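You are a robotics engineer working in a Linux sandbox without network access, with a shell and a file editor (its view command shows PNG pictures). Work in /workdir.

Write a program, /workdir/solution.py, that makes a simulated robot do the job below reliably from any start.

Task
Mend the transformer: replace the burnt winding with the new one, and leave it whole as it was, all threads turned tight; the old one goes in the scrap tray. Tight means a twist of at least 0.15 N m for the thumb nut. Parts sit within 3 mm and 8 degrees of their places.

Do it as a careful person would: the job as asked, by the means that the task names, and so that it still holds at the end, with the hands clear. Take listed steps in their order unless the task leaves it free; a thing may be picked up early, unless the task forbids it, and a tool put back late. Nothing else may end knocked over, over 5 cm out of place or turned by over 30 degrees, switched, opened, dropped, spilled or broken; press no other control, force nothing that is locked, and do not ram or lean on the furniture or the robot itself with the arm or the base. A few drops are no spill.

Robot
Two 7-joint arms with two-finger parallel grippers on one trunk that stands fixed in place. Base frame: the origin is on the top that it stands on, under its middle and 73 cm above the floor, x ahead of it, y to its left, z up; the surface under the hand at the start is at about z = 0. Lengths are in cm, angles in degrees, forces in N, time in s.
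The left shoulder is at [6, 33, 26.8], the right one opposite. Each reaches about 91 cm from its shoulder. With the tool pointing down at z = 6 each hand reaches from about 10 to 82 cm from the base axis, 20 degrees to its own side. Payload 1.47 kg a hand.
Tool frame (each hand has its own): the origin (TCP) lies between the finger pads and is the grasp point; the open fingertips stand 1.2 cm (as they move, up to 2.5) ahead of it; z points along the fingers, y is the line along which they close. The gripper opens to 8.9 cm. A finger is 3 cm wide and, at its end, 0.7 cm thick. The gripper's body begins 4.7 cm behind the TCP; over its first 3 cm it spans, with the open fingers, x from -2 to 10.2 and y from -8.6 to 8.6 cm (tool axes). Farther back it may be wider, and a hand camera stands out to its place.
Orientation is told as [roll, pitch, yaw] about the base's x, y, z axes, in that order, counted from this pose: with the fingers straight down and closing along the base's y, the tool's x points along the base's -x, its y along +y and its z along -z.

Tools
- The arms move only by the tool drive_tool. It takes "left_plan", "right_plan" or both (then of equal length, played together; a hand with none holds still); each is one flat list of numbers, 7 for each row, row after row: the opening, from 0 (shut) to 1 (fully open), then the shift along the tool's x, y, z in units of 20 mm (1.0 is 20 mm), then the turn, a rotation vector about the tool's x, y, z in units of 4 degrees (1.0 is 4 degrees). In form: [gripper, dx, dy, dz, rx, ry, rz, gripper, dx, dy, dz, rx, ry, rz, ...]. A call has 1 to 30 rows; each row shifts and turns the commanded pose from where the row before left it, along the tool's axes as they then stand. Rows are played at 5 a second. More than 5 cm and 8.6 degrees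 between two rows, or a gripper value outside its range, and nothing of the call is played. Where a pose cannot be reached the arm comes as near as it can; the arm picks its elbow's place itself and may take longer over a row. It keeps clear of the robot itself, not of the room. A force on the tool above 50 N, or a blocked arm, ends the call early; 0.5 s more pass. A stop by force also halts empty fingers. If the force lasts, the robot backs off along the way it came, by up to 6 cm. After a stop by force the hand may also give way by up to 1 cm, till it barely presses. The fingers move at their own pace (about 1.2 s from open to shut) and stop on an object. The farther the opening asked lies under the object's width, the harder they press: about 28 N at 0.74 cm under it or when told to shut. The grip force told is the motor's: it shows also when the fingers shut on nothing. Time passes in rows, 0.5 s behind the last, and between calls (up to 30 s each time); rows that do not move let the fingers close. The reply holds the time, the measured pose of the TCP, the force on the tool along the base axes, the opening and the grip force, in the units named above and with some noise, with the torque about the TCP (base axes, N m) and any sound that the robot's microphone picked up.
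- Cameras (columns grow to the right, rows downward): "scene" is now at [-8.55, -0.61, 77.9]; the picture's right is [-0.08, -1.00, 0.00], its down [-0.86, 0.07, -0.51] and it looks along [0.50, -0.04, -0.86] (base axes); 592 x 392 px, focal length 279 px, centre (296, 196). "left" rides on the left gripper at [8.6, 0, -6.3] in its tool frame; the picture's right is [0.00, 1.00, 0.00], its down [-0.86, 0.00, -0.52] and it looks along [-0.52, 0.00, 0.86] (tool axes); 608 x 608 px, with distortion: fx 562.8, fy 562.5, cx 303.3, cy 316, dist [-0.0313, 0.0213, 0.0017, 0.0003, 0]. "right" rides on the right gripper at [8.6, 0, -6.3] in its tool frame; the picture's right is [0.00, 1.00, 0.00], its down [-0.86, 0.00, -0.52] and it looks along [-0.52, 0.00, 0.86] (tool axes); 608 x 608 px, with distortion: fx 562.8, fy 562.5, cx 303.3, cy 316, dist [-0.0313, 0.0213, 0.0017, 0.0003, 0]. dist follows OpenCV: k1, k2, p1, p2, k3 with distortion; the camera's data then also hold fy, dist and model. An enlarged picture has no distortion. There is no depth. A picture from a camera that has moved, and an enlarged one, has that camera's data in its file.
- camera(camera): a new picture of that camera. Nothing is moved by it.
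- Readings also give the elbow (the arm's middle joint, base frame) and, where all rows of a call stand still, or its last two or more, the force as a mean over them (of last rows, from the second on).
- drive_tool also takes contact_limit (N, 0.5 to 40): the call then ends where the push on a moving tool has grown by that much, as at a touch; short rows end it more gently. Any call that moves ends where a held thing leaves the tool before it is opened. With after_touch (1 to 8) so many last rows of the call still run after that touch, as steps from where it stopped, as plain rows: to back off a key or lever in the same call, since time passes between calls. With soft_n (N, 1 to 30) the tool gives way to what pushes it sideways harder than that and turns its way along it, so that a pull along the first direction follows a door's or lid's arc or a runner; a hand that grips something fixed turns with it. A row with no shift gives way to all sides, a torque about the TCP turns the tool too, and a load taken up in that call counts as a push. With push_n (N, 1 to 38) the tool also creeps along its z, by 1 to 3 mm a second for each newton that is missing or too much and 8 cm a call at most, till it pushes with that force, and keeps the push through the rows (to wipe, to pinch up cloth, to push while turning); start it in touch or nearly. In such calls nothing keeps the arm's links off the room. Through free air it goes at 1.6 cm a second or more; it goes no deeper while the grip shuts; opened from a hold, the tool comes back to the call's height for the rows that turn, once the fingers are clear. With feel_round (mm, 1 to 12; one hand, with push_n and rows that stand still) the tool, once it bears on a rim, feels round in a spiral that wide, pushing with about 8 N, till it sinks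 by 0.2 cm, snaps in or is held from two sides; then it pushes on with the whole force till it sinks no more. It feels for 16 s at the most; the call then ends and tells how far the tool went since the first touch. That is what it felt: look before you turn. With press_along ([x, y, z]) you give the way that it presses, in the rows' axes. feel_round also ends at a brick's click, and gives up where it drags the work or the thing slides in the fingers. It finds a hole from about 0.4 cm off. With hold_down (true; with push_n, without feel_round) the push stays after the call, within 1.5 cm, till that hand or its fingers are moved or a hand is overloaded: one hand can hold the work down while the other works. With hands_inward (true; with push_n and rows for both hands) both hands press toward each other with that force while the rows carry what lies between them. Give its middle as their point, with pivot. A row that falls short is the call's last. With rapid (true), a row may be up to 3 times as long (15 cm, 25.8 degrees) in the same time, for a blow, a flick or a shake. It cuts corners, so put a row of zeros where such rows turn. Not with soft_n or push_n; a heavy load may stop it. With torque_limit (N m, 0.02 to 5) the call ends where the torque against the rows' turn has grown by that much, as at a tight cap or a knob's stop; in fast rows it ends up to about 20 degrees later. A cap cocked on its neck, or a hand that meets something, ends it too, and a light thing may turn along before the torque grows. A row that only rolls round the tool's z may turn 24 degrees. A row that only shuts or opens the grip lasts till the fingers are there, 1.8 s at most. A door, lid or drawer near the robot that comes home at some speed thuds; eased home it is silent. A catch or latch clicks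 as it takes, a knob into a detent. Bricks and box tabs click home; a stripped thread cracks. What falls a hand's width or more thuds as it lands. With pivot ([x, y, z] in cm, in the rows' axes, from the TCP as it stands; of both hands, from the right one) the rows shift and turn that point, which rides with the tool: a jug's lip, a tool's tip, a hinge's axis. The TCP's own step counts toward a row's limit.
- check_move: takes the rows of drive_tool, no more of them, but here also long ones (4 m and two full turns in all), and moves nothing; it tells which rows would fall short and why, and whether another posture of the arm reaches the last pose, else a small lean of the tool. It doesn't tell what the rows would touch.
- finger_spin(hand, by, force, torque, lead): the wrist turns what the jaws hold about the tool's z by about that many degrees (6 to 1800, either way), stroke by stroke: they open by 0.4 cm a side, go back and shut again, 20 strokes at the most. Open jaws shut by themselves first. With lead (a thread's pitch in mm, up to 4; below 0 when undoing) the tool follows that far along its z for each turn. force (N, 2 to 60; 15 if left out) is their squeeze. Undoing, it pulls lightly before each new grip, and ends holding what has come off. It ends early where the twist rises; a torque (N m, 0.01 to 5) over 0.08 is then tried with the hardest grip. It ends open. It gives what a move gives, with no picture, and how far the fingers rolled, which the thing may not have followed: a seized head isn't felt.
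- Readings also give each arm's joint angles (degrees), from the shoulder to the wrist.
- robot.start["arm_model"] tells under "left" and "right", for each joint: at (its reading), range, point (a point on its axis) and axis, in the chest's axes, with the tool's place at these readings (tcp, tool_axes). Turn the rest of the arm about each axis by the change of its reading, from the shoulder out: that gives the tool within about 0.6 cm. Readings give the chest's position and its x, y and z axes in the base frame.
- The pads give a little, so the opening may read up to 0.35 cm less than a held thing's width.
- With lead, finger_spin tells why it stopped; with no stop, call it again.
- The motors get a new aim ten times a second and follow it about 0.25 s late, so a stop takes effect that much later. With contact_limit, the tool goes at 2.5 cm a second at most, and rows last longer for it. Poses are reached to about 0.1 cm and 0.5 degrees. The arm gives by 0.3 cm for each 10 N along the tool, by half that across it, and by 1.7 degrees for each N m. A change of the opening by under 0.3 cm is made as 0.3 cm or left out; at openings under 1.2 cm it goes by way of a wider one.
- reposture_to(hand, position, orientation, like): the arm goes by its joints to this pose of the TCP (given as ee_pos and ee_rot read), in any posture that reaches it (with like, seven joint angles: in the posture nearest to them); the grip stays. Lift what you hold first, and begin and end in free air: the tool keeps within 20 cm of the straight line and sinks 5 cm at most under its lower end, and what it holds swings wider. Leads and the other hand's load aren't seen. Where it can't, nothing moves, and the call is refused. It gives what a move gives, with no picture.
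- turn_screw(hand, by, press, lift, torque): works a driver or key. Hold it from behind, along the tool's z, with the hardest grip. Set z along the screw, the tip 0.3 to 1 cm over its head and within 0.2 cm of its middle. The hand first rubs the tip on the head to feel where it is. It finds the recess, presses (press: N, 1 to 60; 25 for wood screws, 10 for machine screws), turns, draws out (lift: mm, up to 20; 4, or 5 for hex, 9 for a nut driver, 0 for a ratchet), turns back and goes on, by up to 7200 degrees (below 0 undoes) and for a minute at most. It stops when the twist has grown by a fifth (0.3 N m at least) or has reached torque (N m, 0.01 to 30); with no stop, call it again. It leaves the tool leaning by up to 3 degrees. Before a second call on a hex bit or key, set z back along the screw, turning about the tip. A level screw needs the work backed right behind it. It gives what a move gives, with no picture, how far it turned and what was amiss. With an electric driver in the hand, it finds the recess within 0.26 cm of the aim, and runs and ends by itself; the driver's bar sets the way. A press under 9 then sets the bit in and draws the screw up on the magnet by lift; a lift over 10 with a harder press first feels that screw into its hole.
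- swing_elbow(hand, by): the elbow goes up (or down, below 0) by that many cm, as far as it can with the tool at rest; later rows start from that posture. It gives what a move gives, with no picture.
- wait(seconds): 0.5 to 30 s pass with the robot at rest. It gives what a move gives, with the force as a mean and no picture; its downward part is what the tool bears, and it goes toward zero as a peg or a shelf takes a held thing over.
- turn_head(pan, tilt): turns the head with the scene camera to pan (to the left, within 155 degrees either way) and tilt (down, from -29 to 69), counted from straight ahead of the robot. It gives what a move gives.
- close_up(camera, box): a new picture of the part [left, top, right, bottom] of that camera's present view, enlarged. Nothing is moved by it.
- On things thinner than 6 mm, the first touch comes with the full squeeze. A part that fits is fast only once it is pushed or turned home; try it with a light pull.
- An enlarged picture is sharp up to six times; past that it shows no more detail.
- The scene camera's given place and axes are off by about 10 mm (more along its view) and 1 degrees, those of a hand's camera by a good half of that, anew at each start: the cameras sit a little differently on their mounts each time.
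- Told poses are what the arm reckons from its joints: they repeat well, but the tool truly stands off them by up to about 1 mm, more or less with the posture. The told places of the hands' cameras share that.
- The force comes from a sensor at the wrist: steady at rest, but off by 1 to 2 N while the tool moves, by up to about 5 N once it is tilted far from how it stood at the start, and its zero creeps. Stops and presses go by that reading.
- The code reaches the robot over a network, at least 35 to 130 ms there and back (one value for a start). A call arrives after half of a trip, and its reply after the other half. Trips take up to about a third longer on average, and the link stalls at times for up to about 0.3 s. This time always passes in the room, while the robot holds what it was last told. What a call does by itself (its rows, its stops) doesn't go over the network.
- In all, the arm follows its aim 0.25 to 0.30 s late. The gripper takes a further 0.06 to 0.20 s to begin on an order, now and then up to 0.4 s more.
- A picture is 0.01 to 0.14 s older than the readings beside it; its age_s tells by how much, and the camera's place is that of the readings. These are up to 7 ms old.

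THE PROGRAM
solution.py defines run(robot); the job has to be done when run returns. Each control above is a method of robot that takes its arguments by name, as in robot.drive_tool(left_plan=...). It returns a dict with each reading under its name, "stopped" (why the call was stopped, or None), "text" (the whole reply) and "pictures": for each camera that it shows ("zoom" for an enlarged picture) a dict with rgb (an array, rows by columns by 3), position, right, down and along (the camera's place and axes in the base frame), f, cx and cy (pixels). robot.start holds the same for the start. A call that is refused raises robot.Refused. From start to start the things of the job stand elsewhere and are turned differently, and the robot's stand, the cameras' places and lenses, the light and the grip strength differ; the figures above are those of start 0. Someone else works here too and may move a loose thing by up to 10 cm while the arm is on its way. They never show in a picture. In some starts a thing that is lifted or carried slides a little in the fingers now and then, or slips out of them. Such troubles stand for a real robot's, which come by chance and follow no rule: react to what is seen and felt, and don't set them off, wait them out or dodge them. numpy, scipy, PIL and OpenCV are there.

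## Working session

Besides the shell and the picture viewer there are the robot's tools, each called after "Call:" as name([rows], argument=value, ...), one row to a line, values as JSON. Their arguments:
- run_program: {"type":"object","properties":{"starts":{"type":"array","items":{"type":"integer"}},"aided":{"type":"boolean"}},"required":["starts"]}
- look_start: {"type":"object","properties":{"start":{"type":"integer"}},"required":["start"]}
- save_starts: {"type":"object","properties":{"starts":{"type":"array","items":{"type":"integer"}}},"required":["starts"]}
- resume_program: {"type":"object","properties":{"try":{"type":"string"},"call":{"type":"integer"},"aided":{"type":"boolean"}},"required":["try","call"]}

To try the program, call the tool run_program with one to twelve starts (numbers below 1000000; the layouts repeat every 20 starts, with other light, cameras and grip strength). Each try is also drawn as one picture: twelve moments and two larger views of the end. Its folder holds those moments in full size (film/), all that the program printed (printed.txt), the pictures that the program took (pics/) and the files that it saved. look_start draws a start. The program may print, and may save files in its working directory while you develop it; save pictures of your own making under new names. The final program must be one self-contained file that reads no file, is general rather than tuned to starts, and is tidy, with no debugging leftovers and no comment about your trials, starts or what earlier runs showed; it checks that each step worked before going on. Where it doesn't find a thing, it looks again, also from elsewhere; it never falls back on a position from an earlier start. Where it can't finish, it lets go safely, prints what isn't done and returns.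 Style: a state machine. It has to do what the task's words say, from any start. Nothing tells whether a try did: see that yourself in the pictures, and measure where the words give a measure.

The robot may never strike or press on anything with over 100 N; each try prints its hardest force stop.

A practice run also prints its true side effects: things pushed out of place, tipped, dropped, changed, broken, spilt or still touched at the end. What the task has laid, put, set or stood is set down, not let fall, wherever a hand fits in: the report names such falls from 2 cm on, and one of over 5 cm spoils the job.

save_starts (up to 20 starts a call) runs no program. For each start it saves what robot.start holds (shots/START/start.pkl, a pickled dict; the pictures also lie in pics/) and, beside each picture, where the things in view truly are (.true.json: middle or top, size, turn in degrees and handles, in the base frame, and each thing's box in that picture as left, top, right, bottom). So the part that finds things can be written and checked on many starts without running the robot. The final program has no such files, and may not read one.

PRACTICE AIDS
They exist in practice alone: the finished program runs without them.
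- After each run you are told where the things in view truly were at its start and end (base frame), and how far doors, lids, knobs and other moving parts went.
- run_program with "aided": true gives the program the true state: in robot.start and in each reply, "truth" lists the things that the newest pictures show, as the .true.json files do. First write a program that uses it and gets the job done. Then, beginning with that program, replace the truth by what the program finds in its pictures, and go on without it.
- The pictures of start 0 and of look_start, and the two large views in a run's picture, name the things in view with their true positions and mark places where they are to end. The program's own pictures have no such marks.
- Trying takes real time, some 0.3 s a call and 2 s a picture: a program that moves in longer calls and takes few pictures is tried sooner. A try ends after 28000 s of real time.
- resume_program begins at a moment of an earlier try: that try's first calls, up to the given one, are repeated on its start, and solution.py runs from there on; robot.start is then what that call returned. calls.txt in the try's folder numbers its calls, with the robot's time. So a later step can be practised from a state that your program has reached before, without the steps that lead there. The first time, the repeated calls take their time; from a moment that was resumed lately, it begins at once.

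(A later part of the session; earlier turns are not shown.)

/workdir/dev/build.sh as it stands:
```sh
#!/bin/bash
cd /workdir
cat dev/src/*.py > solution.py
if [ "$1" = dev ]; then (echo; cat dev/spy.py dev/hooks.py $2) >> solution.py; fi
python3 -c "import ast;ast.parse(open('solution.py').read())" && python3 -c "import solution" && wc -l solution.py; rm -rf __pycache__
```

```bash
cd /workdir && cat dev/spy.py dev/hooks.py dev/dropper.py dev/ev.sh; ls runs | tail -5
```

```text
# ---- dev only: logs every call and stores pictures with the truth
import pickle, time
_log = open('log.txt', 'w')
def log(*a): print(*a, file=_log, flush=True)
class Spy:
    def __init__(s, robot):
        s.robot, s.start, s.Refused = robot, robot.start, robot.Refused
        s.n = 0; s.k = 0; s.tag = ''; s.truth = robot.start.get('truth'); s.last = robot.start
    def __getattr__(s, name):
        f = getattr(s.robot, name)
        def call(**kw):
            s.n += 1
            try: r = f(**kw)
            except s.Refused as e:
                log(s.n, name, 'REFUSED', e); raise
            h = 'left' if 'left_plan' in kw or 'left' in (kw.get('hand'), kw.get('camera')) else 'right'
            keys = ('clock', 'left_', 'right_', 'chest', 'head pan', 'right joints', 'left joints', 'taken')
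            ex = ' | '.join(l for l in r['text'].split('\n') if not l.startswith(keys))
            opts = {k: (len(v) // 7 if k.endswith('plan') else v) for k, v in kw.items()}
            if h + '_ee_pos' in r:
                s.last = r
                st = f"t={r['clock']} p={r[h+'_ee_pos']} r={r[h+'_ee_rot']} F={r[h+'_wrist_force']} M={r[h+'_moment']} w={r[h+'_grip_width']} g={r[h+'_grip_force']} J={[round(j) for j in r[h+'_joint angles']]}".replace(', ', ',')
            else: st = ''
            if name in ('camera', 'close_up'):
                s.k += 1; s.truth = r.get('truth')
                pic = list(r['pictures'].values())[0]
                q = s.last
                pose = shift(*q[h+'_ee_pos']) @ turn(*q[h+'_ee_rot']) @ turn(y=180)
                pickle.dump(dict(pic=pic, pose=pose, width=q[h+'_grip_width'], truth=s.truth, tag=s.tag, call=s.n), open(f'v{s.k:03d}_{s.tag}.pkl', 'wb'))
                log(s.n, name, f'v{s.k:03d}_{s.tag}')
            else: log(s.n, name.replace('drive_tool', 'D'), str(opts).replace("'", '').replace('_plan', ''), st, ex[:400])
            return r
        return call
# ---- dev only: logs states and fits beside the truth
TRUE={'transformer':'transformer frame','scrap tray':'scrap tray','burnt winding':'burnt winding','new winding':'new winding','collar':'red insulating collar','upper core':'upper ferrite core','clamp bar':'clamp bar','first thumb nut':'thumb nut','second thumb nut':'thumb nut'}
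def _f(a): return '['+','.join('%.2f'%v for v in a)+']'
def _cmp(name,kind,pose):
    c=Body(kind.shape,np.eye(4)).corners(); mid=carry(pose,(c.min(0)+c.max(0))/2)
    out=f"{name} mid={_f(mid)} yaw={heading(pose):.1f} lean={lean(pose):.1f}"
    T=[t for t in (_spy.truth or []) if t['name']==TRUE[name]]
    if T:
        t=min(T,key=lambda t:np.linalg.norm(mid-t['centre'])); out+=f" TRUE {t['centre']} yaw={t['yaw']} tilt={t['tilt']} err={_f(mid-t['centre'])}"
    return out
_fit=fit; _merits=[]
def fit(*a,**k):
    r=_fit(*a,**k); _merits.append(round(r[1],2)); return r
def _wrap(cls,name,after):
    f=getattr(cls,name)
    def g(self,*a,**k):
        _merits.clear(); t0=time.process_time(); r=f(self,*a,**k); after(self,r,time.process_time()-t0,*a); return r
    setattr(cls,name,g)
_wrap(Scene,'confirm',lambda s,r,t,thing,*a: log('   # confirm',r,_merits,_cmp(thing.name,thing.kind,thing.pose)))
_wrap(Scene,'candidates',lambda s,r,t,thing,*a: log('   # candidates',thing.name,'%.1fs'%t,sorted(_merits)[::-1][:6],[_cmp(thing.name,thing.kind,p) for p,_ in r[:1]]))
_wrap(Scene,'calibrate',lambda s,r,t,*a: log('   # mount',_f(step_of(s.mount.pose)),_merits,_cmp('transformer',FRAME,s.frame.pose)))
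_wrap(Worker,'sight',lambda s,r,t,thing,*a: thing.place=='frame' and log('   # seated',_merits,_cmp(thing.name,thing.kind,thing.pose)))
_wrap(Worker,'check_grip',lambda s,r,t,*a: log('   # grip',r,_merits,'in_hand',_f(s.in_hand[:3,3]),'tilt',_f(np.degrees(np.arcsin(s.in_hand[:2,2]))),_cmp(s.held.name,s.held.kind,s.held.pose)))
_wrap(Worker,'touch_down',lambda s,r,t,*a: log('   # touch %s above %.2f'%(s.held.name,r)))
_wrap(Worker,'best_of',lambda s,r,t,o,part,*a: log('   # best %.1fs'%t,_f(r.pose[:3,3]),_f(tool_angles(r.pose)),'w %.2f play %.1f cost %.0f wrist %.0f room %.2f'%(r.width,r.play,r.cost,s.hand.wrist_at(r.pose),room_at(r,s.scene.obstacles(part)))))
_wrap(Job,'wrist_span',lambda s,r,t,*a: log('   # span',r))
def _state(name):
    f=getattr(Job,name)
    def g(self):
        _spy.tag=name; log(f"== {name} {self.thing.name if self.thing else ''} call={_spy.n} real={time.time()-_t0:.0f}")
        if name not in ('choose',):
            try: pickle.dump(dict(things=[(t.name,t.place,t.pose,t.thread,t.tight) for t in (self.scene.frame,self.scene.tray,*self.scene.parts)],mount=(self.scene.mount.pose,self.scene.mount.bench),heights=self.scene.heights.astype(np.float16),in_hand=self.worker.in_hand,aim=self.hand.aim,opening=self.hand.opening),open(f's{_spy.n:04d}_{name}.pkl','wb'))
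            except Exception as e: log(e)
        try: return f(self)
        except Setback as e: log('!! setback',e); raise
    setattr(Job,name,g)
for _s in State:
    if _s not in (State.DONE,State.CHOOSE): _state(_s.name.lower())
_t0=time.time()
def run(robot):
    global _spy
    import resource
    _spy=Spy(robot); job=Job(_spy); job.run(); log('end real %.0f cpu %.0f mem %d'%(time.time()-_t0,time.process_time(),resource.getrusage(0).ru_maxrss/1e3))
# ---- dev only: lets held parts fall at random moments of a carry
import random
DROP=dict(rows=(4,26),chance=1.0,most=1,total=99,names=None)
_drops=Counter(); _count=[None]; _rng=random.Random()
_take=Worker.take
def take(self,part,*a):
    _take(self,part,*a); _count[0]=None
    key=(part.name,self.scene.burnt.place=='tray')
    if _drops[key]<DROP['most'] and sum(_drops.values())<DROP['total'] and _rng.random()<DROP['chance'] and (not DROP['names'] or part.name in DROP['names']):
        _count[0]=[_rng.randint(*DROP['rows']),self,key]
Worker.take=take
_getattr=Spy.__getattr__
def _ga(s,name):
    f=_getattr(s,name)
    if name!='drive_tool': return f
    def call(**kw):
        c=_count[0]
        if not c or not c[1].held or 'right_plan' not in kw or kw['right_plan'][0]>0 or 'push_n' in kw: return f(**kw)
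        rows=np.array(kw['right_plan']).reshape(-1,7)
        if c[0]>=len(rows): c[0]-=len(rows); return f(**kw)
        k=c[0]; _count[0]=None; _drops[c[2]]+=1
        rows=rows[:k+3]; rows[k:,0]=min(1,(c[1].hand.width+1.0)/8.9)
        log('@@ drop',c[2])
        f(**{**kw,'right_plan':rows.ravel().tolist()})
        f(right_plan=[rows[-1,0],0,0,0,0,0,0]*2)
        r=dict(f(right_plan=[0.0]*7)); r['stopped']='the held thing left the tool'; r['text']+='\nthe commanded pose is now the measured one'
        return r
    return call
Spy.__getattr__=_ga
#!/bin/bash
# ev.sh RUNDIR BEFORE AFTER [N]: log lines round the first N setbacks
grep -v 'check_move' $1/log.txt | grep -B${2:-6} -A${3:-6} -m${4:-1} '^!!' | sed -E 's/ J=\[[^]]*\]//; s/ M=\[[^]]*\]//' | cut -c1-${5:-330}
025_start23
025_start3
025_start4
025_start5
025_start7
```

```bash
cd /workdir && dev/build.sh dev && free -m && df -h /workdir | tail -1 && du -sh runs
```

```text
1971 solution.py
               total        used        free      shared  buff/cache   available
Mem:            3984         389        3462          13         358        3595
Swap:              0           0           0
/dev/vda        252G  3.9G   78G   5% /
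2.4G	runs
```

Call:
run_program(starts=[0,1,14,16], aided=true)

```text
start 0: the program ran to its end; ended at 892 s after 473 calls; force stops 0; side effects: none; picture: runs/026_start0/film.png
truly, at the start (base frame, cm): copper coil middle [15.8, 5.2, 5.1], turned -90.0 degrees; new winding middle [15.6, -15.8, 1.7], turned -136.0 degrees; red insulating collar middle [15.8, 0.8, 6.3], turned -90.0 degrees; upper ferrite core middle [15.8, 3.0, 6.8], turned -90.0 degrees; clamp bar middle [15.8, 3.0, 9.1], turned -90.0 degrees; thumb nut middle [15.8, 9.0, 10.3], turned -90.0 degrees; thumb nut middle [15.8, -3.0, 10.3], turned -90.0 degrees; burnt winding middle [15.8, 0.8, 5.1], turned -90.0 degrees; leaflet middle [38.6, 9.5, 13.3], turned -77.0 degrees; black valve middle [24.8, -58.0, 6.3], turned -105.0 degrees
truly, at the end (base frame, cm): copper coil middle [15.6, 5.1, 5.1], turned -89.0 degrees; new winding middle [15.7, 0.7, 5.1], turned -166.0 degrees; red insulating collar middle [15.7, 0.7, 6.3], turned -74.0 degrees; upper ferrite core middle [15.7, 3.0, 6.8], turned -89.0 degrees; clamp bar middle [15.7, 2.9, 9.1], turned -90.0 degrees; thumb nut middle [15.6, 8.9, 10.3], turned -61.0 degrees; thumb nut middle [15.7, -3.1, 10.3], turned -97.0 degrees; burnt winding middle [26.7, -28.0, 2.1], turned -72.0 degrees; scrap top [26.6, -27.9, 0.4], turned -103.0 degrees; scrap tray middle [26.6, -27.9, 1.3], turned -103.0 degrees; leaflet middle [38.6, 9.5, 13.3], turned -77.0 degrees; transformer frame middle [15.7, 2.9, 5.3], turned -89.0 degrees

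start 1: the program ran to its end; ended at 838 s after 461 calls; force stops 0; side effects: none; picture: runs/026_start1/film.png
truly, at the start (base frame, cm): copper coil middle [30.8, 5.2, 5.1], turned -90.0 degrees; new winding middle [26.9, 16.8, 1.7], turned 74.0 degrees; red insulating collar middle [30.8, 0.8, 6.3], turned -90.0 degrees; upper ferrite core middle [30.8, 3.0, 6.8], turned -90.0 degrees; clamp bar middle [30.8, 3.0, 9.1], turned -90.0 degrees; thumb nut middle [30.8, 9.0, 10.3], turned -90.0 degrees; thumb nut middle [30.8, -3.0, 10.3], turned -90.0 degrees; burnt winding middle [30.8, 0.8, 5.1], turned -90.0 degrees; scrap top [29.0, -17.7, 0.4], turned 170.0 degrees; transformer frame middle [30.8, 3.0, 5.3], turned -90.0 degrees; leaflet middle [55.4, -5.5, 13.3], turned -89.0 degrees; scrap tray middle [29.0, -17.7, 1.3], turned 170.0 degrees
truly, at the end (base frame, cm): copper coil middle [30.6, 5.1, 5.1], turned -91.0 degrees; new winding middle [30.6, 0.7, 5.1], turned 50.0 degrees; red insulating collar middle [30.6, 0.7, 6.3], turned -86.0 degrees; upper ferrite core middle [30.6, 3.0, 6.8], turned -91.0 degrees; clamp bar middle [30.6, 3.0, 9.1], turned -91.0 degrees; thumb nut middle [30.7, 8.9, 10.3], turned -86.0 degrees; thumb nut middle [30.5, -3.1, 10.3], turned -91.0 degrees; burnt winding middle [29.1, -17.6, 2.1], turned -159.0 degrees; scrap top [29.0, -17.7, 0.4], turned 170.0 degrees; scrap tray middle [29.0, -17.7, 1.3], turned 170.0 degrees; transformer frame middle [30.6, 2.9, 5.3], turned -91.0 degrees; leaflet middle [55.4, -5.5, 13.3], turned -89.0 degrees

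start 14: the program ran to its end; ended at 144 s after 88 calls; force stops 0; side effects: none; picture: runs/026_start14/film.png
truly, at the start (base frame, cm): copper coil middle [20.8, 20.2, 5.1], turned -90.0 degrees; new winding middle [6.5, 11.6, 1.7], turned 142.0 degrees; red insulating collar middle [20.8, 15.8, 6.3], turned -90.0 degrees; upper ferrite core middle [20.8, 18.0, 6.8], turned -90.0 degrees; clamp bar middle [20.8, 18.0, 9.1], turned -90.0 degrees; thumb nut middle [20.8, 24.0, 10.3], turned -90.0 degrees; thumb nut middle [20.8, 12.0, 10.3], turned -90.0 degrees; burnt winding middle [20.8, 15.8, 5.1], turned -90.0 degrees; scrap top [19.2, -15.8, 0.4], turned -97.0 degrees; leaflet middle [46.8, 17.7, 13.3], turned -83.0 degrees; transformer frame middle [20.8, 18.0, 5.3], turned -90.0 degrees
truly, at the end (base frame, cm): copper coil middle [20.8, 20.2, 5.1], turned -90.0 degrees; new winding middle [6.5, 11.6, 1.7], turned 142.0 degrees; red insulating collar middle [20.8, 15.8, 6.3], turned -90.0 degrees; upper ferrite core middle [20.8, 18.0, 6.8], turned -90.0 degrees; clamp bar middle [20.8, 18.0, 9.1], turned -90.0 degrees; thumb nut middle [20.8, 24.0, 10.4], turned 151.0 degrees; thumb nut middle [20.8, 12.0, 10.3], turned -90.0 degrees; burnt winding middle [20.8, 15.8, 5.1], turned -90.0 degrees; scrap top [19.2, -15.8, 0.4], turned -97.0 degrees; transformer frame middle [20.8, 18.0, 5.3], turned -90.0 degrees; leaflet middle [46.8, 17.7, 13.3], turned -83.0 degrees
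unscrew: the arm fell short
recover: the arm fell short
recover: the arm fell short
recover: the arm fell short
recover: the arm fell short
recover: the arm fell short
recover: the arm fell short
recover: the arm fell short
recover: the arm fell short
recover: the arm fell short
recover: the arm fell short
recover: the arm fell short
recover: the arm fell short
recover: the arm fell short
Not done: the burnt winding is not in the tray; the new winding is not on the frame; the first thumb nut is not known to be tight; the second thumb nut is not known to be tight
finish: the arm fell short

start 16: the program ran to its end; ended at 943 s after 547 calls; force stops 0; side effects: none; picture: runs/026_start16/film.png
truly, at the start (base frame, cm): copper coil middle [30.8, -4.8, 5.1], turned -90.0 degrees; new winding middle [37.1, -23.1, 1.7], turned 86.0 degrees; red insulating collar middle [30.8, -9.2, 6.3], turned -90.0 degrees; upper ferrite core middle [30.8, -7.0, 6.8], turned -90.0 degrees; clamp bar middle [30.8, -7.0, 9.1], turned -90.0 degrees; thumb nut middle [30.8, -1.0, 10.3], turned -90.0 degrees; thumb nut middle [30.8, -13.0, 10.3], turned -90.0 degrees; burnt winding middle [30.8, -9.2, 5.1], turned -90.0 degrees; scrap top [19.5, -27.1, 0.4], turned -19.0 degrees; leaflet middle [56.8, 1.9, 13.3], turned -87.0 degrees; transformer frame middle [30.8, -7.0, 5.3], turned -90.0 degrees; valve stand middle [33.3, -65.0, 1.2], turned -90.0 degrees; scrap tray middle [19.5, -27.1, 1.3], turned -19.0 degrees
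truly, at the end (base frame, cm): 
set_down: the arm fell short
pick: the first thumb nut slipped out
insert: the first thumb nut did not take the thread
insert: the first thumb nut did not take the thread
insert: the first thumb nut did not take the thread
insert: the first thumb nut did not take the thread
insert: the first thumb nut did not take the thread
insert: the first thumb nut did not take the thread
insert: the first thumb nut did not take the thread
insert: the first thumb nut did not take the thread
Not done: the first thumb nut is not on the frame; the second thumb nut is not on the frame; the first thumb nut is not known to be tight; the second thumb nut is not known to be tight
```

```bash
cd /workdir && for s in 0 1 14 16; do tail -1 runs/026_start$s/log.txt; done; dev/ev.sh runs/026_start14 14 8 1 420
```

```text
end real 430 cpu 38 mem 364
end real 395 cpu 33 mem 363
end real 90 cpu 25 mem 365
end real 464 cpu 48 mem 365
   # span (-135, 135)
   # best 0.0s [20.83,23.94,12.39] [120.40,-0.00,0.00] w 2.55 play 1.3 cost 0 wrist 135 room 1.63
62 D {right: 15} t=113.0 p=[20.85,23.87,14.79] r=[0.1,0.0,120.5] F=[-0.6,0.3,0.3] w=3.82 g=0.0 
63 camera v018_unscrew
   # confirm True [0.82] transformer mid=[20.82,17.95,5.27] yaw=-90.0 lean=0.1 TRUE [20.8, 18.0, 5.3] yaw=-90.0 tilt=0 err=[0.02,-0.05,-0.03]
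   # seated [0.82, 0.89] second thumb nut mid=[20.82,23.97,10.27] yaw=-89.9 lean=0.2 TRUE [20.8, 24.0, 10.3] yaw=-90.0 tilt=0 err=[0.02,-0.03,-0.03]
64 D {right: 2} t=114.5 p=[20.72,23.87,14.7] r=[0.1,0.0,120.6] F=[-0.3,0.2,0.2] w=3.82 g=0.1 
65 D {right: 5, contact_limit: 6} t=116.0 p=[20.81,23.93,12.38] r=[0.1,0.1,120.1] F=[-0.3,0.3,0.3] w=3.82 g=0.1 
66 finger_spin {hand: right, by: -45, force: 45, torque: 0.8, lead: -1.0} t=122.4 p=[20.81,23.94,12.4] r=[0.1,0.1,165.3] F=[-0.2,0.4,0.4] w=3.86 g=0.2 fingers rolled: -45.0 | strokes: 1
67 D {right: 1} t=123.2 p=[20.81,23.94,12.4] r=[0.1,0.1,165.3] F=[0.0,0.4,0.3] w=3.86 g=0.1 
68 D {right: 2} t=124.2 p=[20.76,23.96,12.39] r=[0.1,0.1,120.1] F=[-0.2,0.4,0.2] w=3.86 g=0.1 
69 D {right: 2} t=125.2 p=[20.86,23.93,12.38] r=[0.1,0.1,120.4] F=[-0.5,0.2,0.4] w=3.86 g=0.0 
70 D {right: 1} t=126.4 p=[20.82,23.92,12.38] r=[0.1,0.1,120.4] F=[-1.5,-1.2,0.6] w=2.54 g=27.7 
71 D {right: 12} t=128.8 p=[20.76,23.98,12.43] r=[0.0,-0.1,-43.8] F=[-2.8,-0.5,1.1] w=2.54 g=28.8 right hand out of reach, approached as far as the arm can: row 9 (row 9: the arm would meet the other arm; short by 0.0 cm and 7.0 degrees)
!! setback the arm fell short
== recover second thumb nut call=71 real=83
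72 D {right: 1} t=129.9 p=[20.86,24.01,12.42] r=[0.0,-0.1,-43.8] F=[-0.4,0.4,0.2] w=3.82 g=0.1 
73 D {right: 3} t=131.1 p=[20.83,23.97,14.45] r=[0.0,0.0,-43.8] F=[-0.5,0.2,0.2] w=3.82 g=0.1 
74 D {right: 6} t=132.3 p=[20.81,23.92,25.09] r=[-0.1,-0.1,-43.8] F=[-0.3,0.3,-0.4] w=3.82 g=0.1 right hand out of reach, approached as far as the arm can: row 3 (row 3: the arm would meet the other arm; short by 0.5 cm and 0.0 degrees)
!! setback the arm fell short
== recover second thumb nut call=74 real=84
75 D {right: 2} t=133.1 p=[20.89,23.92,25.29] r=[0.0,-0.1,-43.8] F=[-0.2,0.1,0.1] w=3.82 g=0.1 right hand out of reach, approached as far as the arm can: row 1 (row 1: the arm would meet the other arm; short by 0.4 cm and 0.0 degrees)
!! setback the arm fell short
```

```bash
cd /workdir && grep -n -B12 -A12 -m1 '^!!' runs/026_start16/log.txt | sed -E 's/ M=\[[^]]*\]//' | cut -c1-400
```

```text
292-234 check_move {right: 20}  right hand would fall short: row 20 (row 20: joint 2, 4 at its end (1 is at the shoulder); short by 2.8 cm and 0.0 degrees; another posture of the arm reaches the last pose)
293-235 check_move {right: 15}  right hand would fall short: row 15 (row 15: joint 2, 4 at its end (1 is at the shoulder); short by 5.0 cm and 0.0 degrees; another posture of the arm reaches the last pose)
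294-236 check_move {right: 12}  right hand would fall short: row 12 (row 12: joint 2, 4 at its end (1 is at the shoulder); short by 1.2 cm and 0.0 degrees; another posture of the arm reaches the last pose)
295-237 check_move {right: 12}  right hand would fall short: row 12 (row 12: joint 2, 4 at its end (1 is at the shoulder); short by 1.1 cm and 0.0 degrees; another posture of the arm reaches the last pose)
296-238 check_move {right: 12}  every row is in reach
297-   # best 0.8s [20.43,-24.26,3.58] [-93.66,0.22,-0.66] w 5.20 play 1.3 cost 16 wrist -55 room 0.45
298-239 D {right: 11} t=420.7 p=[20.4,-24.18,15.14] r=[-0.7,0.2,-93.6] F=[-0.1,0.1,-1.2] w=5.11 g=27.2 J=[25,-70,6,176,7,75,-61] 
299-240 camera v029_set_down
300-   # grip True [0.84] in_hand [0.02,-0.12,3.05] tilt [0.10,0.04] burnt winding mid=[20.26,-24.15,13.79] yaw=-3.7 lean=0.7 TRUE [20.4, -24.2, 13.8] yaw=-63.0 tilt=1 err=[-0.14,0.05,-0.01]
301-   # confirm True [0.74] scrap tray mid=[19.40,-27.12,1.39] yaw=161.5 lean=0.6 TRUE [19.5, -27.1, 1.3] yaw=-19.0 tilt=0 err=[-0.10,-0.02,0.09]
302-241 D {right: 2} t=422.0 p=[20.51,-24.32,15.07] r=[-0.4,-0.1,-93.6] F=[-0.4,0.0,-1.2] w=5.11 g=27.3 J=[24,-70,7,176,7,74,-62] 
303-242 D {right: 28, contact_limit: 3} t=428.2 p=[20.65,-24.16,3.69] r=[-0.5,-0.1,-93.6] F=[-0.3,-0.1,-1.2] w=5.11 g=27.3 J=[75,-115,-93,181,-92,116,-10] right hand out of reach, approached as far as the arm can: row 26 (row 26: joint 2, 4 at its end (1 is at the shoulder); short by 0.4 cm and 0.0 degrees)
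304:!! setback the arm fell short
305-== recover burnt winding call=242 real=219
306-243 D {right: 4} t=429.6 p=[20.67,-24.19,7.72] r=[-0.9,-0.2,-93.7] F=[-0.5,-0.2,-1.3] w=5.11 g=27.3 J=[83,-109,-72,178,-72,110,-5] 
307-244 D {right: 8} t=431.9 p=[20.72,-24.16,37.03] r=[-0.9,-0.2,-93.7] F=[-0.4,-0.1,-1.4] w=5.11 g=26.2 J=[106,-74,-24,132,-25,118,0] 
308-245 D {right: 1} t=432.7 p=[20.72,-24.16,36.96] r=[-0.9,-0.2,-93.7] F=[-0.3,-0.1,-1.2] w=5.11 g=26.0 J=[106,-74,-24,132,-25,118,0] 
309-246 reposture_to {hand: right, position: [26.0, -16.0, 36.0], orientation: [0.0, 12.000000000000004, -90.0], like: [40.36453657309736, 0.0, 0.0, 95.0, 0.0, 90.0, -49.635463426902675]} t=435.0 p=[26.0,-15.97,35.95] r=[-0.1,11.9,-90.2] F=[-0.3,-0.2,-1.2] w=5.11 g=26.2 J=[32,-48,-1,136,10,86,-58] 
310-247 check_move {right: 19}  every row is in reach
311-248 D {right: 19} t=439.5 p=[27.67,-6.52,34.47] r=[0.1,8.1,-8.5] F=[0.0,0.0,-1.1] w=5.11 g=26.9 J=[56,-23,-8,119,4,88,-123] 
312-249 camera v030_recover
313-250 check_move {right: 19}  every row is in reach
314-251 D {right: 19} t=444.2 p=[30.64,-3.89,34.48] r=[0.0,7.9,-88.5] F=[-0.2,0.0,-1.1] w=5.11 g=26.4 J=[41,-24,4,122,8,76,-48] 
315-252 camera v031_recover
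316-253 check_move {right: 21}  every row is in reach
```

```bash
cd /workdir && grep -v check_move runs/026_start16/log.txt | grep -n -A75 -m1 'slipped out'  | sed -E 's/ M=\[[^]]*\]//' | cut -c1-330
```

```text
407:!! setback the first thumb nut slipped out
408-== recover first thumb nut call=349 real=287
409-350 D {right: 1} t=589.1 p=[18.91,1.08,7.39] r=[-0.1,0.1,-69.0] F=[-0.1,0.0,-0.7] w=3.28 g=0.1 J=[56,-4,14,150,2,34,-43] 
410-351 D {right: 2} t=590.1 p=[18.9,1.05,7.93] r=[-0.1,0.1,-69.0] F=[0.0,0.2,-0.7] w=3.28 g=0.2 J=[56,-5,14,150,2,35,-43] 
411-== search first thumb nut call=351 real=287
412-353 D {right: 25} t=595.9 p=[16.0,0.4,34.41] r=[0.2,8.1,14.2] F=[-0.2,0.1,-0.5] w=8.85 g=0.1 J=[69,-22,-1,118,6,88,-126] 
413-354 camera v051_search
414-356 D {right: 19} t=600.6 p=[17.68,3.8,34.39] r=[0.0,7.9,-65.8] F=[-0.1,-0.1,-0.6] w=8.85 g=0.0 J=[57,-23,9,122,10,76,-50] 
415-357 camera v052_search
416-359 D {right: 21} t=605.7 p=[21.62,2.31,34.47] r=[-0.2,8.0,-155.5] F=[-0.1,0.1,-0.6] w=8.85 g=0.1 J=[38,-26,24,122,6,75,36] 
417-360 camera v053_search
418-362 D {right: 19} t=610.4 p=[20.54,-1.33,34.47] r=[-0.1,8.1,124.4] F=[-0.1,0.1,-0.5] w=8.85 g=0.1 J=[19,-29,38,118,10,88,109] 
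419-363 camera v054_search
420-   # candidates first thumb nut 1.6s [0.8, 0.8, 0.8, 0.79, 0.79, 0.79] ['first thumb nut mid=[22.24,5.20,0.70] yaw=157.8 lean=180.0 TRUE [22.3, 5.1, 0.7] yaw=65.0 tilt=180 err=[-0.06,0.10,0.00]']
421-== pick first thumb nut call=363 real=296
422-   # best 2.0s [22.24,5.20,2.64] [-82.23,-0.00,0.00] w 2.55 play 1.3 cost 26 wrist -31 room 2.00
423-365 D {right: 30} t=621.7 p=[22.28,5.25,26.72] r=[0.0,-0.1,-82.4] F=[-0.2,0.1,-0.7] w=3.86 g=0.1 J=[46,-12,19,123,4,69,-34] 
424-366 D {right: 6} t=623.5 p=[22.22,5.12,7.2] r=[0.0,-0.1,-82.3] F=[-0.2,0.1,-0.6] w=3.86 g=0.0 J=[46,6,21,140,-4,35,-28] 
425-367 camera v055_pick
426-   # confirm True [0.7] first thumb nut mid=[22.22,5.20,0.72] yaw=157.8 lean=179.8 TRUE [22.3, 5.1, 0.7] yaw=65.0 tilt=180 err=[-0.08,0.10,0.02]
427-368 D {right: 2} t=624.8 p=[22.23,5.12,7.22] r=[0.0,-0.1,-82.4] F=[-0.2,0.0,-0.5] w=3.86 g=0.1 J=[46,6,21,140,-4,35,-28] 
428-369 D {right: 10, contact_limit: 6} t=627.4 p=[22.23,5.16,2.65] r=[0.0,-0.1,-82.4] F=[-0.1,0.0,-0.5] w=3.86 g=0.0 J=[47,13,19,140,-10,28,-24] 
429-370 D {right: 1} t=628.9 p=[22.24,5.16,2.65] r=[0.0,-0.1,-82.4] F=[0.0,-0.1,-0.5] w=2.61 g=27.8 J=[47,13,19,140,-10,28,-24] 
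430-371 D {right: 11, contact_limit: 10} t=631.7 p=[22.19,5.1,7.61] r=[0.0,-0.1,-82.4] F=[-0.2,-0.1,-1.1] w=2.61 g=28.0 J=[45,5,22,140,-3,36,-28] 
431-372 D {right: 2} t=632.7 p=[22.26,5.17,8.12] r=[0.0,-0.1,-82.4] F=[-0.2,-0.1,-1.2] w=2.61 g=28.5 J=[45,4,22,139,-3,37,-29] 
432-== set_down first thumb nut call=372 real=304
433-   # best 0.2s [33.00,12.99,2.64] [-119.97,0.17,0.01] w 2.55 play 1.3 cost 630 wrist -0 room 2.00
434-374 D {right: 12} t=636.0 p=[32.98,13.04,7.22] r=[0.0,0.2,-119.5] F=[-0.3,-0.1,-0.9] w=2.61 g=26.9 J=[50,24,10,113,-6,43,3] 
435-375 camera v056_set_down
436-   # grip True [0.66, 0.76] in_hand [-0.06,-0.12,3.06] tilt [0.46,0.06] first thumb nut mid=[32.86,13.06,4.86] yaw=-29.5 lean=0.3 TRUE [33.0, 13.0, 5.3] yaw=28.0 tilt=180 err=[-0.14,0.06,-0.44]
437-== insert first thumb nut call=375 real=306
438-   # span (-135, 135)
439-   # best 0.0s [30.73,-12.77,13.28] [-14.97,0.50,-0.21] w 2.55 play 1.3 cost 4 wrist -126 room 2.00
440-379 D {right: 23} t=642.0 p=[30.7,-12.68,15.0] r=[-0.6,0.4,-15.1] F=[-0.2,0.0,-1.1] w=2.61 g=27.7 J=[39,-23,0,153,0,51,-126] 
441-380 camera v057_insert
442-   # confirm True [0.75] transformer mid=[30.71,-6.94,5.29] yaw=-90.0 lean=0.2 TRUE [30.8, -7.0, 5.3] yaw=-90.0 tilt=0 err=[-0.09,0.06,-0.01]
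443-   # grip True [0.75, 0.67] in_hand [0.06,0.06,3.03] tilt [0.06,0.18] first thumb nut mid=[30.63,-12.63,12.67] yaw=74.9 lean=0.8 TRUE [30.7, -12.7, 13.1] yaw=132.0 tilt=179 err=[-0.07,0.07,-0.43]
444-381 D {right: 2} t=643.5 p=[30.72,-13.04,14.96] r=[0.6,0.5,-15.0] F=[-0.1,0.2,-1.0] w=2.61 g=27.6 J=[39,-24,-1,154,0,50,-127] 
445-382 D {right: 8, contact_limit: 5} t=645.6 p=[30.8,-13.04,13.21] r=[0.3,0.1,-15.0] F=[-0.1,-0.1,-1.0] w=2.61 g=27.9 J=[39,-22,-1,155,0,46,-126] stopped in row 8 (right hand): the force on the tool changed by as much as was asked; the commanded pose now lies on the row's line, as far along as the tool got
446-   # touch first thumb nut above -0.02
447-383 D {right: 30} t=652.3 p=[30.77,-12.94,12.99] r=[0.3,0.0,115.4] F=[0.8,-3.8,-1.8] w=2.61 g=28.1 J=[1,-26,39,154,22,49,87] 
448-384 D {right: 4} t=653.7 p=[30.81,-12.95,13.01] r=[0.4,0.2,83.9] F=[-1.2,-2.7,-1.4] w=2.61 g=27.7 J=[-6,-29,46,154,27,51,114] 
449-385 D {right: 1} t=654.5 p=[30.81,-12.96,13.15] r=[0.4,0.2,83.9] F=[-1.4,-2.5,-1.8] w=2.61 g=27.3 J=[-6,-29,46,154,27,51,114] 
450-386 D {right: 4} t=656.0 p=[30.84,-12.89,13.48] r=[0.3,0.0,84.1] F=[-0.3,-0.2,-1.0] w=2.61 g=28.1 J=[-6,-30,45,153,27,52,114] 
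451-!! setback the first thumb nut did not take the thread
452-== recover first thumb nut call=386 real=317
453-387 D {right: 3} t=657.2 p=[30.82,-12.88,15.05] r=[0.3,0.0,84.1] F=[-0.2,0.0,-0.9] w=2.61 g=28.3 J=[-6,-32,44,152,26,55,114] 
454-== insert first thumb nut call=387 real=317
455-   # span (-135, 135)
456-   # best 0.0s [30.78,-13.04,13.23] [-15.03,0.28,0.26] w 2.55 play 1.3 cost 4 wrist -126 room 2.00
457-391 D {right: 30} t=664.2 p=[30.82,-12.94,15.03] r=[0.5,0.3,-93.5] F=[-0.2,0.0,-1.0] w=2.57 g=27.9 J=[29,-24,10,154,5,50,-52] 
458-392 D {right: 16} t=668.1 p=[30.84,-12.93,15.07] r=[0.2,0.3,-15.4] F=[-0.3,0.0,-1.0] w=2.57 g=28.0 J=[43,-24,-4,154,-2,50,-124] 
459-393 camera v058_insert
460-   # confirm True [0.77] transformer mid=[30.72,-6.97,5.25] yaw=-90.1 lean=0.3 TRUE [30.8, -7.0, 5.3] yaw=-90.0 tilt=0 err=[-0.08,0.03,-0.05]
461-   # grip True [0.78, 0.65] in_hand [0.04,0.02,3.07] tilt [0.17,0.34] first thumb nut mid=[30.79,-12.89,12.70] yaw=74.6 lean=0.2 TRUE [30.9, -12.9, 13.1] yaw=126.0 tilt=180 err=[-0.11,0.01,-0.40]
462-394 D {right: 2} t=669.6 p=[30.8,-13.01,15.03] r=[0.4,0.7,-14.9] F=[-0.3,0.2,-0.9] w=2.57 g=28.1 J=[43,-24,-4,154,-1,50,-125] 
463-395 D {right: 9, contact_limit: 5} t=672.0 p=[30.72,-12.98,12.6] r=[0.4,0.8,-14.9] F=[-0.3,0.2,-0.9] w=2.57 g=28.4 J=[43,-21,-5,156,-1,45,-126] 
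464-   # touch first thumb nut above -0.63
465-396 D {right: 30} t=678.6 p=[30.73,-12.95,12.53] r=[0.3,0.7,115.7] F=[0.0,-0.1,-1.1] w=2.57 g=28.0 J=[3,-25,38,155,20,48,88] 
466-397 D {right: 4} t=680.1 p=[30.73,-12.95,12.53] r=[0.3,0.7,83.9] F=[0.3,-0.4,-0.7] w=2.57 g=28.0 J=[-3,-27,43,154,24,49,117] 
467-398 D {right: 1} t=680.9 p=[30.71,-12.95,12.58] r=[0.3,0.7,84.0] F=[0.2,-0.1,-1.1] w=2.57 g=27.8 J=[-3,-27,43,154,24,49,117] 
468-399 D {right: 4} t=682.3 p=[30.72,-12.95,12.9] r=[0.3,0.7,84.0] F=[-0.2,0.0,-1.0] w=2.57 g=27.5 J=[-3,-27,43,154,24,50,117] 
469-!! setback the first thumb nut did not take the thread
470-== recover first thumb nut call=399 real=330
471-400 D {right: 3} t=683.6 p=[30.65,-12.94,15.19] r=[0.3,0.7,84.0] F=[-0.3,0.0,-1.0] w=2.57 g=27.6 J=[-2,-31,41,152,24,55,116] 
472-== set_down first thumb nut call=400 real=331
473-   # best 0.3s [18.94,0.97,3.07] [-120.07,0.17,0.34] w 2.55 play 1.3 cost 24 wrist 9 room 2.00
474-402 D {right: 30} t=690.7 p=[18.9,0.94,7.75] r=[0.4,0.2,-120.2] F=[-0.2,0.2,-0.7] w=2.57 g=27.9 J=[34,-5,36,150,5,34,6] 
475-403 D {right: 1} t=691.6 p=[18.97,1.04,7.75] r=[0.4,0.2,-120.2] F=[-0.3,0.1,-0.9] w=2.57 g=28.2 J=[34,-5,36,150,5,34,6] 
476-404 camera v059_set_down
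477-   # grip True [0.81, 0.69] in_hand [-0.05,-0.11,3.05] tilt [0.36,0.53] first thumb nut mid=[18.87,1.05,5.40] yaw=-30.2 lean=0.2 TRUE [19.0, 1.0, 5.8] yaw=21.0 tilt=180 err=[-0.13,0.05,-0.40]
478-405 D {right: 2} t=692.9 p=[19.14,1.04,7.62] r=[0.4,0.2,-120.2] F=[-0.3,0.0,-0.9] w=2.57 g=28.2 J=[34,-5,36,150,4,34,6] 
479-406 D {right: 14, contact_limit: 3} t=696.6 p=[19.06,0.95,2.64] r=[0.4,0.2,-119.8] F=[-0.1,0.2,-0.1] w=2.57 g=28.3 J=[33,6,34,151,-10,24,16] stopped in row 14 (right hand): the force on the tool changed by as much as was asked; the commanded pose now lies on the row's line, as far along as the tool got
480-   # touch first thumb nut above -0.41
481-407 D {right: 1} t=697.6 p=[19.05,0.94,2.64] r=[0.4,0.2,-119.8] F=[-0.1,0.0,-0.4] w=3.86 g=0.2 J=[33,6,34,151,-10,24,16] 
482-408 D {right: 4} t=699.1 p=[19.03,0.96,7.06] r=[0.4,0.2,-119.7] F=[0.0,0.0,-0.6] w=3.86 g=0.1 J=[33,-4,37,150,4,33,6] 
```

```bash
cd /workdir && head -30 runs/026_start14/log.txt | grep -v check_move | sed -E 's/ M=\[[^]]*\]//' | cut -c1-400; grep -v check_move runs/026_start14/log.txt | sed -n 30,75p | sed -E 's/ M=\[[^]]*\]//' | cut -c1-300
```

```text
== stow  call=0 real=0
1 D {left: 3} t=1.2 p=[40.85,49.31,37.01] r=[0.1,0.0,0.0] F=[-0.3,0.0,0.1] w=8.89 g=0.1 J=[-68,-22,34,111,12,88,143] 
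2 D {left: 3} t=2.4 p=[33.16,45.72,36.98] r=[0.0,-0.1,0.0] F=[0.1,0.2,-0.3] w=8.89 g=0.1 J=[-66,-39,26,123,16,93,136] 
3 D {right: 1} t=3.3 p=[46.06,4.28,37.08] r=[0.0,0.0,0.1] F=[-0.1,0.3,0.4] w=8.89 g=0.1 J=[37,16,8,74,-2,91,-136] 
4 D {right: 7} t=5.4 p=[27.89,-12.61,36.96] r=[0.0,0.0,0.0] F=[0.0,0.0,0.1] w=8.89 g=0.0 J=[35,-34,5,124,3,90,-140] 
5 reposture_to {hand: left, position: [15.0, 62.0, 38.0], orientation: [0.0, -1.4033418597069752e-14, -110.0], like: [-147.75854060106002, 0.0, 75, 95.0, 0.0, 90.0, -2.7585406010600764]} t=9.1 p=[14.98,61.97,38.0] r=[0.1,0.0,-110.0] F=[-0.1,0.2,0.2] w=8.89 g=0.1 J=[-92,-34,13,121,7,92,-11] 
6 reposture_to {hand: left, position: [20.0, 78.0, 38.0], orientation: [0.0, -1.4033418597069752e-14, -110.0], like: [-147.71850162818336, 0.0, 75, 95.0, 0.0, 90.0, -2.7185016281833896]} t=10.9 p=[20.01,77.99,38.01] r=[-0.2,0.0,-110.0] F=[-0.1,0.1,-0.5] w=8.89 g=0.0 J=[-139,-1,65,92,1,88,-3] 
7 reposture_to {hand: right, position: [26.0, -16.0, 36.0], orientation: [0.0, 12.000000000000004, -90.0], like: [40.36453657309736, 0.0, 0.0, 95.0, 0.0, 90.0, -49.635463426902675]} t=13.3 p=[26.04,-16.01,35.97] r=[0.0,11.9,-90.0] F=[-0.6,-0.3,0.5] w=8.89 g=0.1 J=[32,-48,0,136,10,86,-59] 
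== survey  call=7 real=4
9 D {right: 6} t=15.2 p=[25.95,-16.0,35.99] r=[0.0,11.8,-89.9] F=[-0.2,-0.1,0.2] w=8.89 g=0.2 J=[32,-48,0,136,10,86,-59] 
10 camera v001_survey
12 D {right: 14} t=18.8 p=[24.0,14.01,36.09] r=[-0.1,12.1,-89.8] F=[-0.4,-0.1,0.3] w=8.89 g=0.0 J=[38,-5,28,103,8,70,-26] 
13 camera v002_survey
15 D {right: 21} t=23.8 p=[32.0,11.99,36.14] r=[-0.2,8.1,179.9] F=[-0.5,0.0,0.0] w=8.89 g=0.1 J=[36,6,29,90,-10,81,66] 
16 camera v003_survey
18 D {right: 14} t=27.4 p=[33.91,-16.01,36.04] r=[0.0,8.1,179.9] F=[0.0,0.2,0.4] w=8.89 g=0.0 J=[25,-35,7,128,0,80,31] 
19 camera v004_survey
21 D {right: 30} t=34.2 p=[22.0,-2.99,36.0] r=[0.1,5.1,-10.2] F=[0.0,0.1,-0.1] w=8.89 g=0.2 J=[74,-26,-12,119,0,87,-106] 
22 camera v005_survey
   # candidates transformer 10.7s [0.83, 0.74, 0.56, 0.54, 0.33, 0.31] ['transformer mid=[19.93,18.53,4.74] yaw=-89.9 lean=0.5 TRUE [20.8, 18.0, 5.3] yaw=-90.0 tilt=0 err=[-0.87,0.53,-0.56]']
== calibrate  call=22 real=30
24 D {right: 9} t=47.6 p=[20.79,18.93,23.95] r=[-0.1,0.3,24.8] F=[0.0,0.2,0.2] w=8.89 g=0.0 J=[79,13,-6,98,2,69,-132] 
25 camera v006_calibrate
   # mount [0.73,-0.24,-0.85,0.44,-0.24,-0.10] [0.0, 0.84, 0.83, 0.0, 0.79, 0.78, 0.47, 0.8, 0.81] transformer mid=[20.82,17.94,5.27] yaw=-90.0 lean=0.0 TRUE [20.8, 18.0, 5.3] yaw=-90.0 tilt=0 err=[0.02,-0.06,-0.03]
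== search scrap tray call=34 real=44
   # candidates scrap tray 0.8s [0.76, 0.61] ['scrap tray mid=[19.17,-15.87,1.33] yaw=83.4 lean=0.4 TRUE [19.2, -15.8, 1.3] yaw=-97.0 tilt=0 err=[-0.03,-0.07,0.03]']
36 D {right: 18} t=67.9 p=[21.51,-16.81,34.36] r=[0.0,7.7,107.3] F=[-0.1,0.7,0.3] w=8.89 g=0.0 J=[91,-51,-21,134,-20,102,148] 
37 camera v010_search
39 D {right: 19} t=72.6 p=[23.61,-13.58,34.39] r=[0.0,7.9,-172.5] F=[-0.6,0.6,0.4] w=8.89 g=0.1 J=[116,-63,-31,134,-36,103,84] 
40 camera v011_search
42 D {right: 21} t=77.6 p=[20.29,-11.04,34.37] r=[0.0,8.0,-82.5] F=[-0.3,0.3,0.5] w=8.89 g=0.0 J=[144,-82,-34,133,-42,113,16] 
43 camera v012_search
45 D {right: 19} t=82.2 p=[17.65,-13.87,34.4] r=[0.0,8.0,-2.7] F=[0.1,0.1,0.4] w=8.89 g=0.1 J=[153,-86,-34,129,-36,122,-52] 
46 camera v013_search
   # candidates scrap tray 5.5s [0.71, 0.71, 0.71, 0.71, 0.71, 0.71] ['scrap tray mid=[19.21,-15.84,1.32] yaw=83.5 lean=0.0 TRUE [19.2, -15.8, 1.3] yaw=-97.0 tilt=0 err=[0.01,-0.04,0.02]']
== search new winding call=46 real=60
   # candidates new winding 0.9s [0.91, 0.91, 0.42, 0.42] ['new winding mid=[6.48,11.51,1.70] yaw=127.8 lean=0.0 TRUE [6.5, 11.6, 1.7] yaw=142.0 tilt=0 err=[-0.02,-0.09,0.00]']
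48 D {right: 14} t=92.2 p=[4.0,9.8,34.46] r=[-0.1,7.8,34.4] F=[0.1,0.2,-0.1] w=8.89 g=0.1 J=[164,-17,-65,104,-9,87,-113] 
49 camera v014_search
51 D {right: 19} t=96.9 p=[4.32,13.66,34.36] r=[-0.2,7.8,-45.4] F=[-0.2,-0.1,0.3] w=8.89 g=0.0 J=[140,-10,-46,107,-2,74,-40] 
52 camera v015_search
54 D {right: 21} t=101.9 p=[8.61,13.61,34.36] r=[-0.1,8.2,-135.5] F=[-0.5,0.3,0.4] w=8.89 g=0.0 J=[125,-9,-33,107,-11,75,50] 
55 camera v016_search
57 D {right: 19} t=106.6 p=[8.88,9.83,34.38] r=[-0.1,8.1,144.2] F=[-0.4,0.6,0.3] w=8.89 g=0.1 J=[121,-7,-29,104,-10,87,129] 
58 camera v017_search
   # candidates new winding 1.2s [0.84, 0.84, 0.35, 0.34] ['new winding mid=[6.49,11.54,1.70] yaw=142.3 lean=0.0 TRUE [6.5, 11.6, 1.7] yaw=142.0 tilt=0 err=[-0.01,-0.06,0.00]']
== unscrew second thumb nut call=58 real=70
   # span (-135, 135)
   # best 0.0s [20.83,23.94,12.39] [120.40,-0.00,0.00] w 2.55 play 1.3 cost 0 wrist 135 room 1.63
62 D {right: 15} t=113.0 p=[20.85,23.87,14.79] r=[0.1,0.0,120.5] F=[-0.6,0.3,0.3] w=3.82 g=0.0 J=[104,32,-36,94,20,61,122] 
63 camera v018_unscrew
   # confirm True [0.82] transformer mid=[20.82,17.95,5.27] yaw=-90.0 lean=0.1 TRUE [20.8, 18.0, 5.3] yaw=-90.0 tilt=0 err=[0.02,-0.05,-0.03]
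   # seated [0.82, 0.89] second thumb nut mid=[20.82,23.97,10.27] yaw=-89.9 lean=0.2 TRUE [20.8, 24.0, 10.3] yaw=-90.0 tilt=0 err=[0.02,-0.03,-0.03]
64 D {right: 2} t=114.5 p=[20.72,23.87,14.7] r=[0.1,0.0,120.6] F=[-0.3,0.2,0.2] w=3.82 g=0.1 J=[104,32,-36,94,20,61,122] 
65 D {right: 5, contact_limit: 6} t=116.0 p=[20.81,23.93,12.38] r=[0.1,0.1,120.1] F=[-0.3,0.3,0.3] w=3.82 g=0.1 J=[104,33,-35,95,22,59,122] 
66 finger_spin {hand: right, by: -45, force: 45, torque: 0.8, lead: -1.0} t=122.4 p=[20.81,23.94,12.4] r=[0.1,0.1,165.3] F=[-0.2,0.4,0.4] w=3.86 g=0.2 J=[90,30,-17,96,10,56,84] fingers rolled: -45.0 | strokes: 1
67 D {right: 1} t=123.2 p=[20.81,23.94,12.4] r=[0.1,0.1,165.3] F=[0.0,0.4,0.3] w=3.86 g=0.1 J=[90,30,-17,96,10,56,84] 
68 D {right: 2} t=124.2 p=[20.76,23.96,12.39] r=[0.1,0.1,120.1] F=[-0.2,0.4,0.2] w=3.86 g=0.1 J=[95,31,-24,96,14,57,126] 
69 D {right: 2} t=125.2 p=[20.86,23.93,12.38] r=[0.1,0.1,120.4] F=[-0.5,0.2,0.4] w=3.86 g=0.0 J=[95,31,-24,96,14,57,126] 
70 D {right: 1} t=126.4 p=[20.82,23.92,12.38] r=[0.1,0.1,120.4] F=[-1.5,-1.2,0.6] w=2.54 g=27.7 J=[95,31,-24,96,14,57,126] 
71 D {right: 12} t=128.8 p=[20.76,23.98,12.43] r=[0.0,-0.1,-43.8] F=[-2.8,-0.5,1.1] w=2.54 g=28.8 J=[68,29,9,96,-6,56,-57] right hand out of reach, approached as far as the arm can: row 9 (row 9: the arm would meet the other arm; short by 0.0 cm and 7.0 degrees)
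!! setback the arm fell short
== recover second thumb nut call=71 real=83
72 D {right: 1} t=129.9 p=[20.86,24.01,12.42] r=[0.0,-0.1,-43.8] F=[-0.4,0.4,0.2] w=3.82 g=0.1 J=[68,29,9,96,-6,56,-57] 
73 D {right: 3} t=131.1 p=[20.83,23.97,14.45] r=[0.0,0.0,-43.8] F=[-0.5,0.2,0.2] w=3.82 g=0.1 J=[67,28,10,94,-5,59,-57] 
74 D {right: 6} t=132.3 p=[20.81,23.92,25.09] r=[-0.1,-0.1,-43.8] F=[-0.3,0.3,-0.4] w=3.82 g=0.1 J=[67,23,11,83,-4,74,-58] right hand out of reach, approached as far as the arm can: row 3 (row 3: the arm would meet the other arm; short by 0.5 cm and 0.0 degrees)
!! setback the arm fell short
== recover second thumb nut call=74 real=84
75 D {right: 2} t=133.1 p=[20.89,23.92,25.29] r=[0.0,-0.1,-43.8] F=[-0.2,0.1,0.1] w=3.82 g=0.1 J=[67,23,11,83,-5,74,-58] right hand out of reach, approached as far as the arm can: row 1 (row 1: the arm would meet the other arm; short by 0.4 cm and 0.0 degrees)
```

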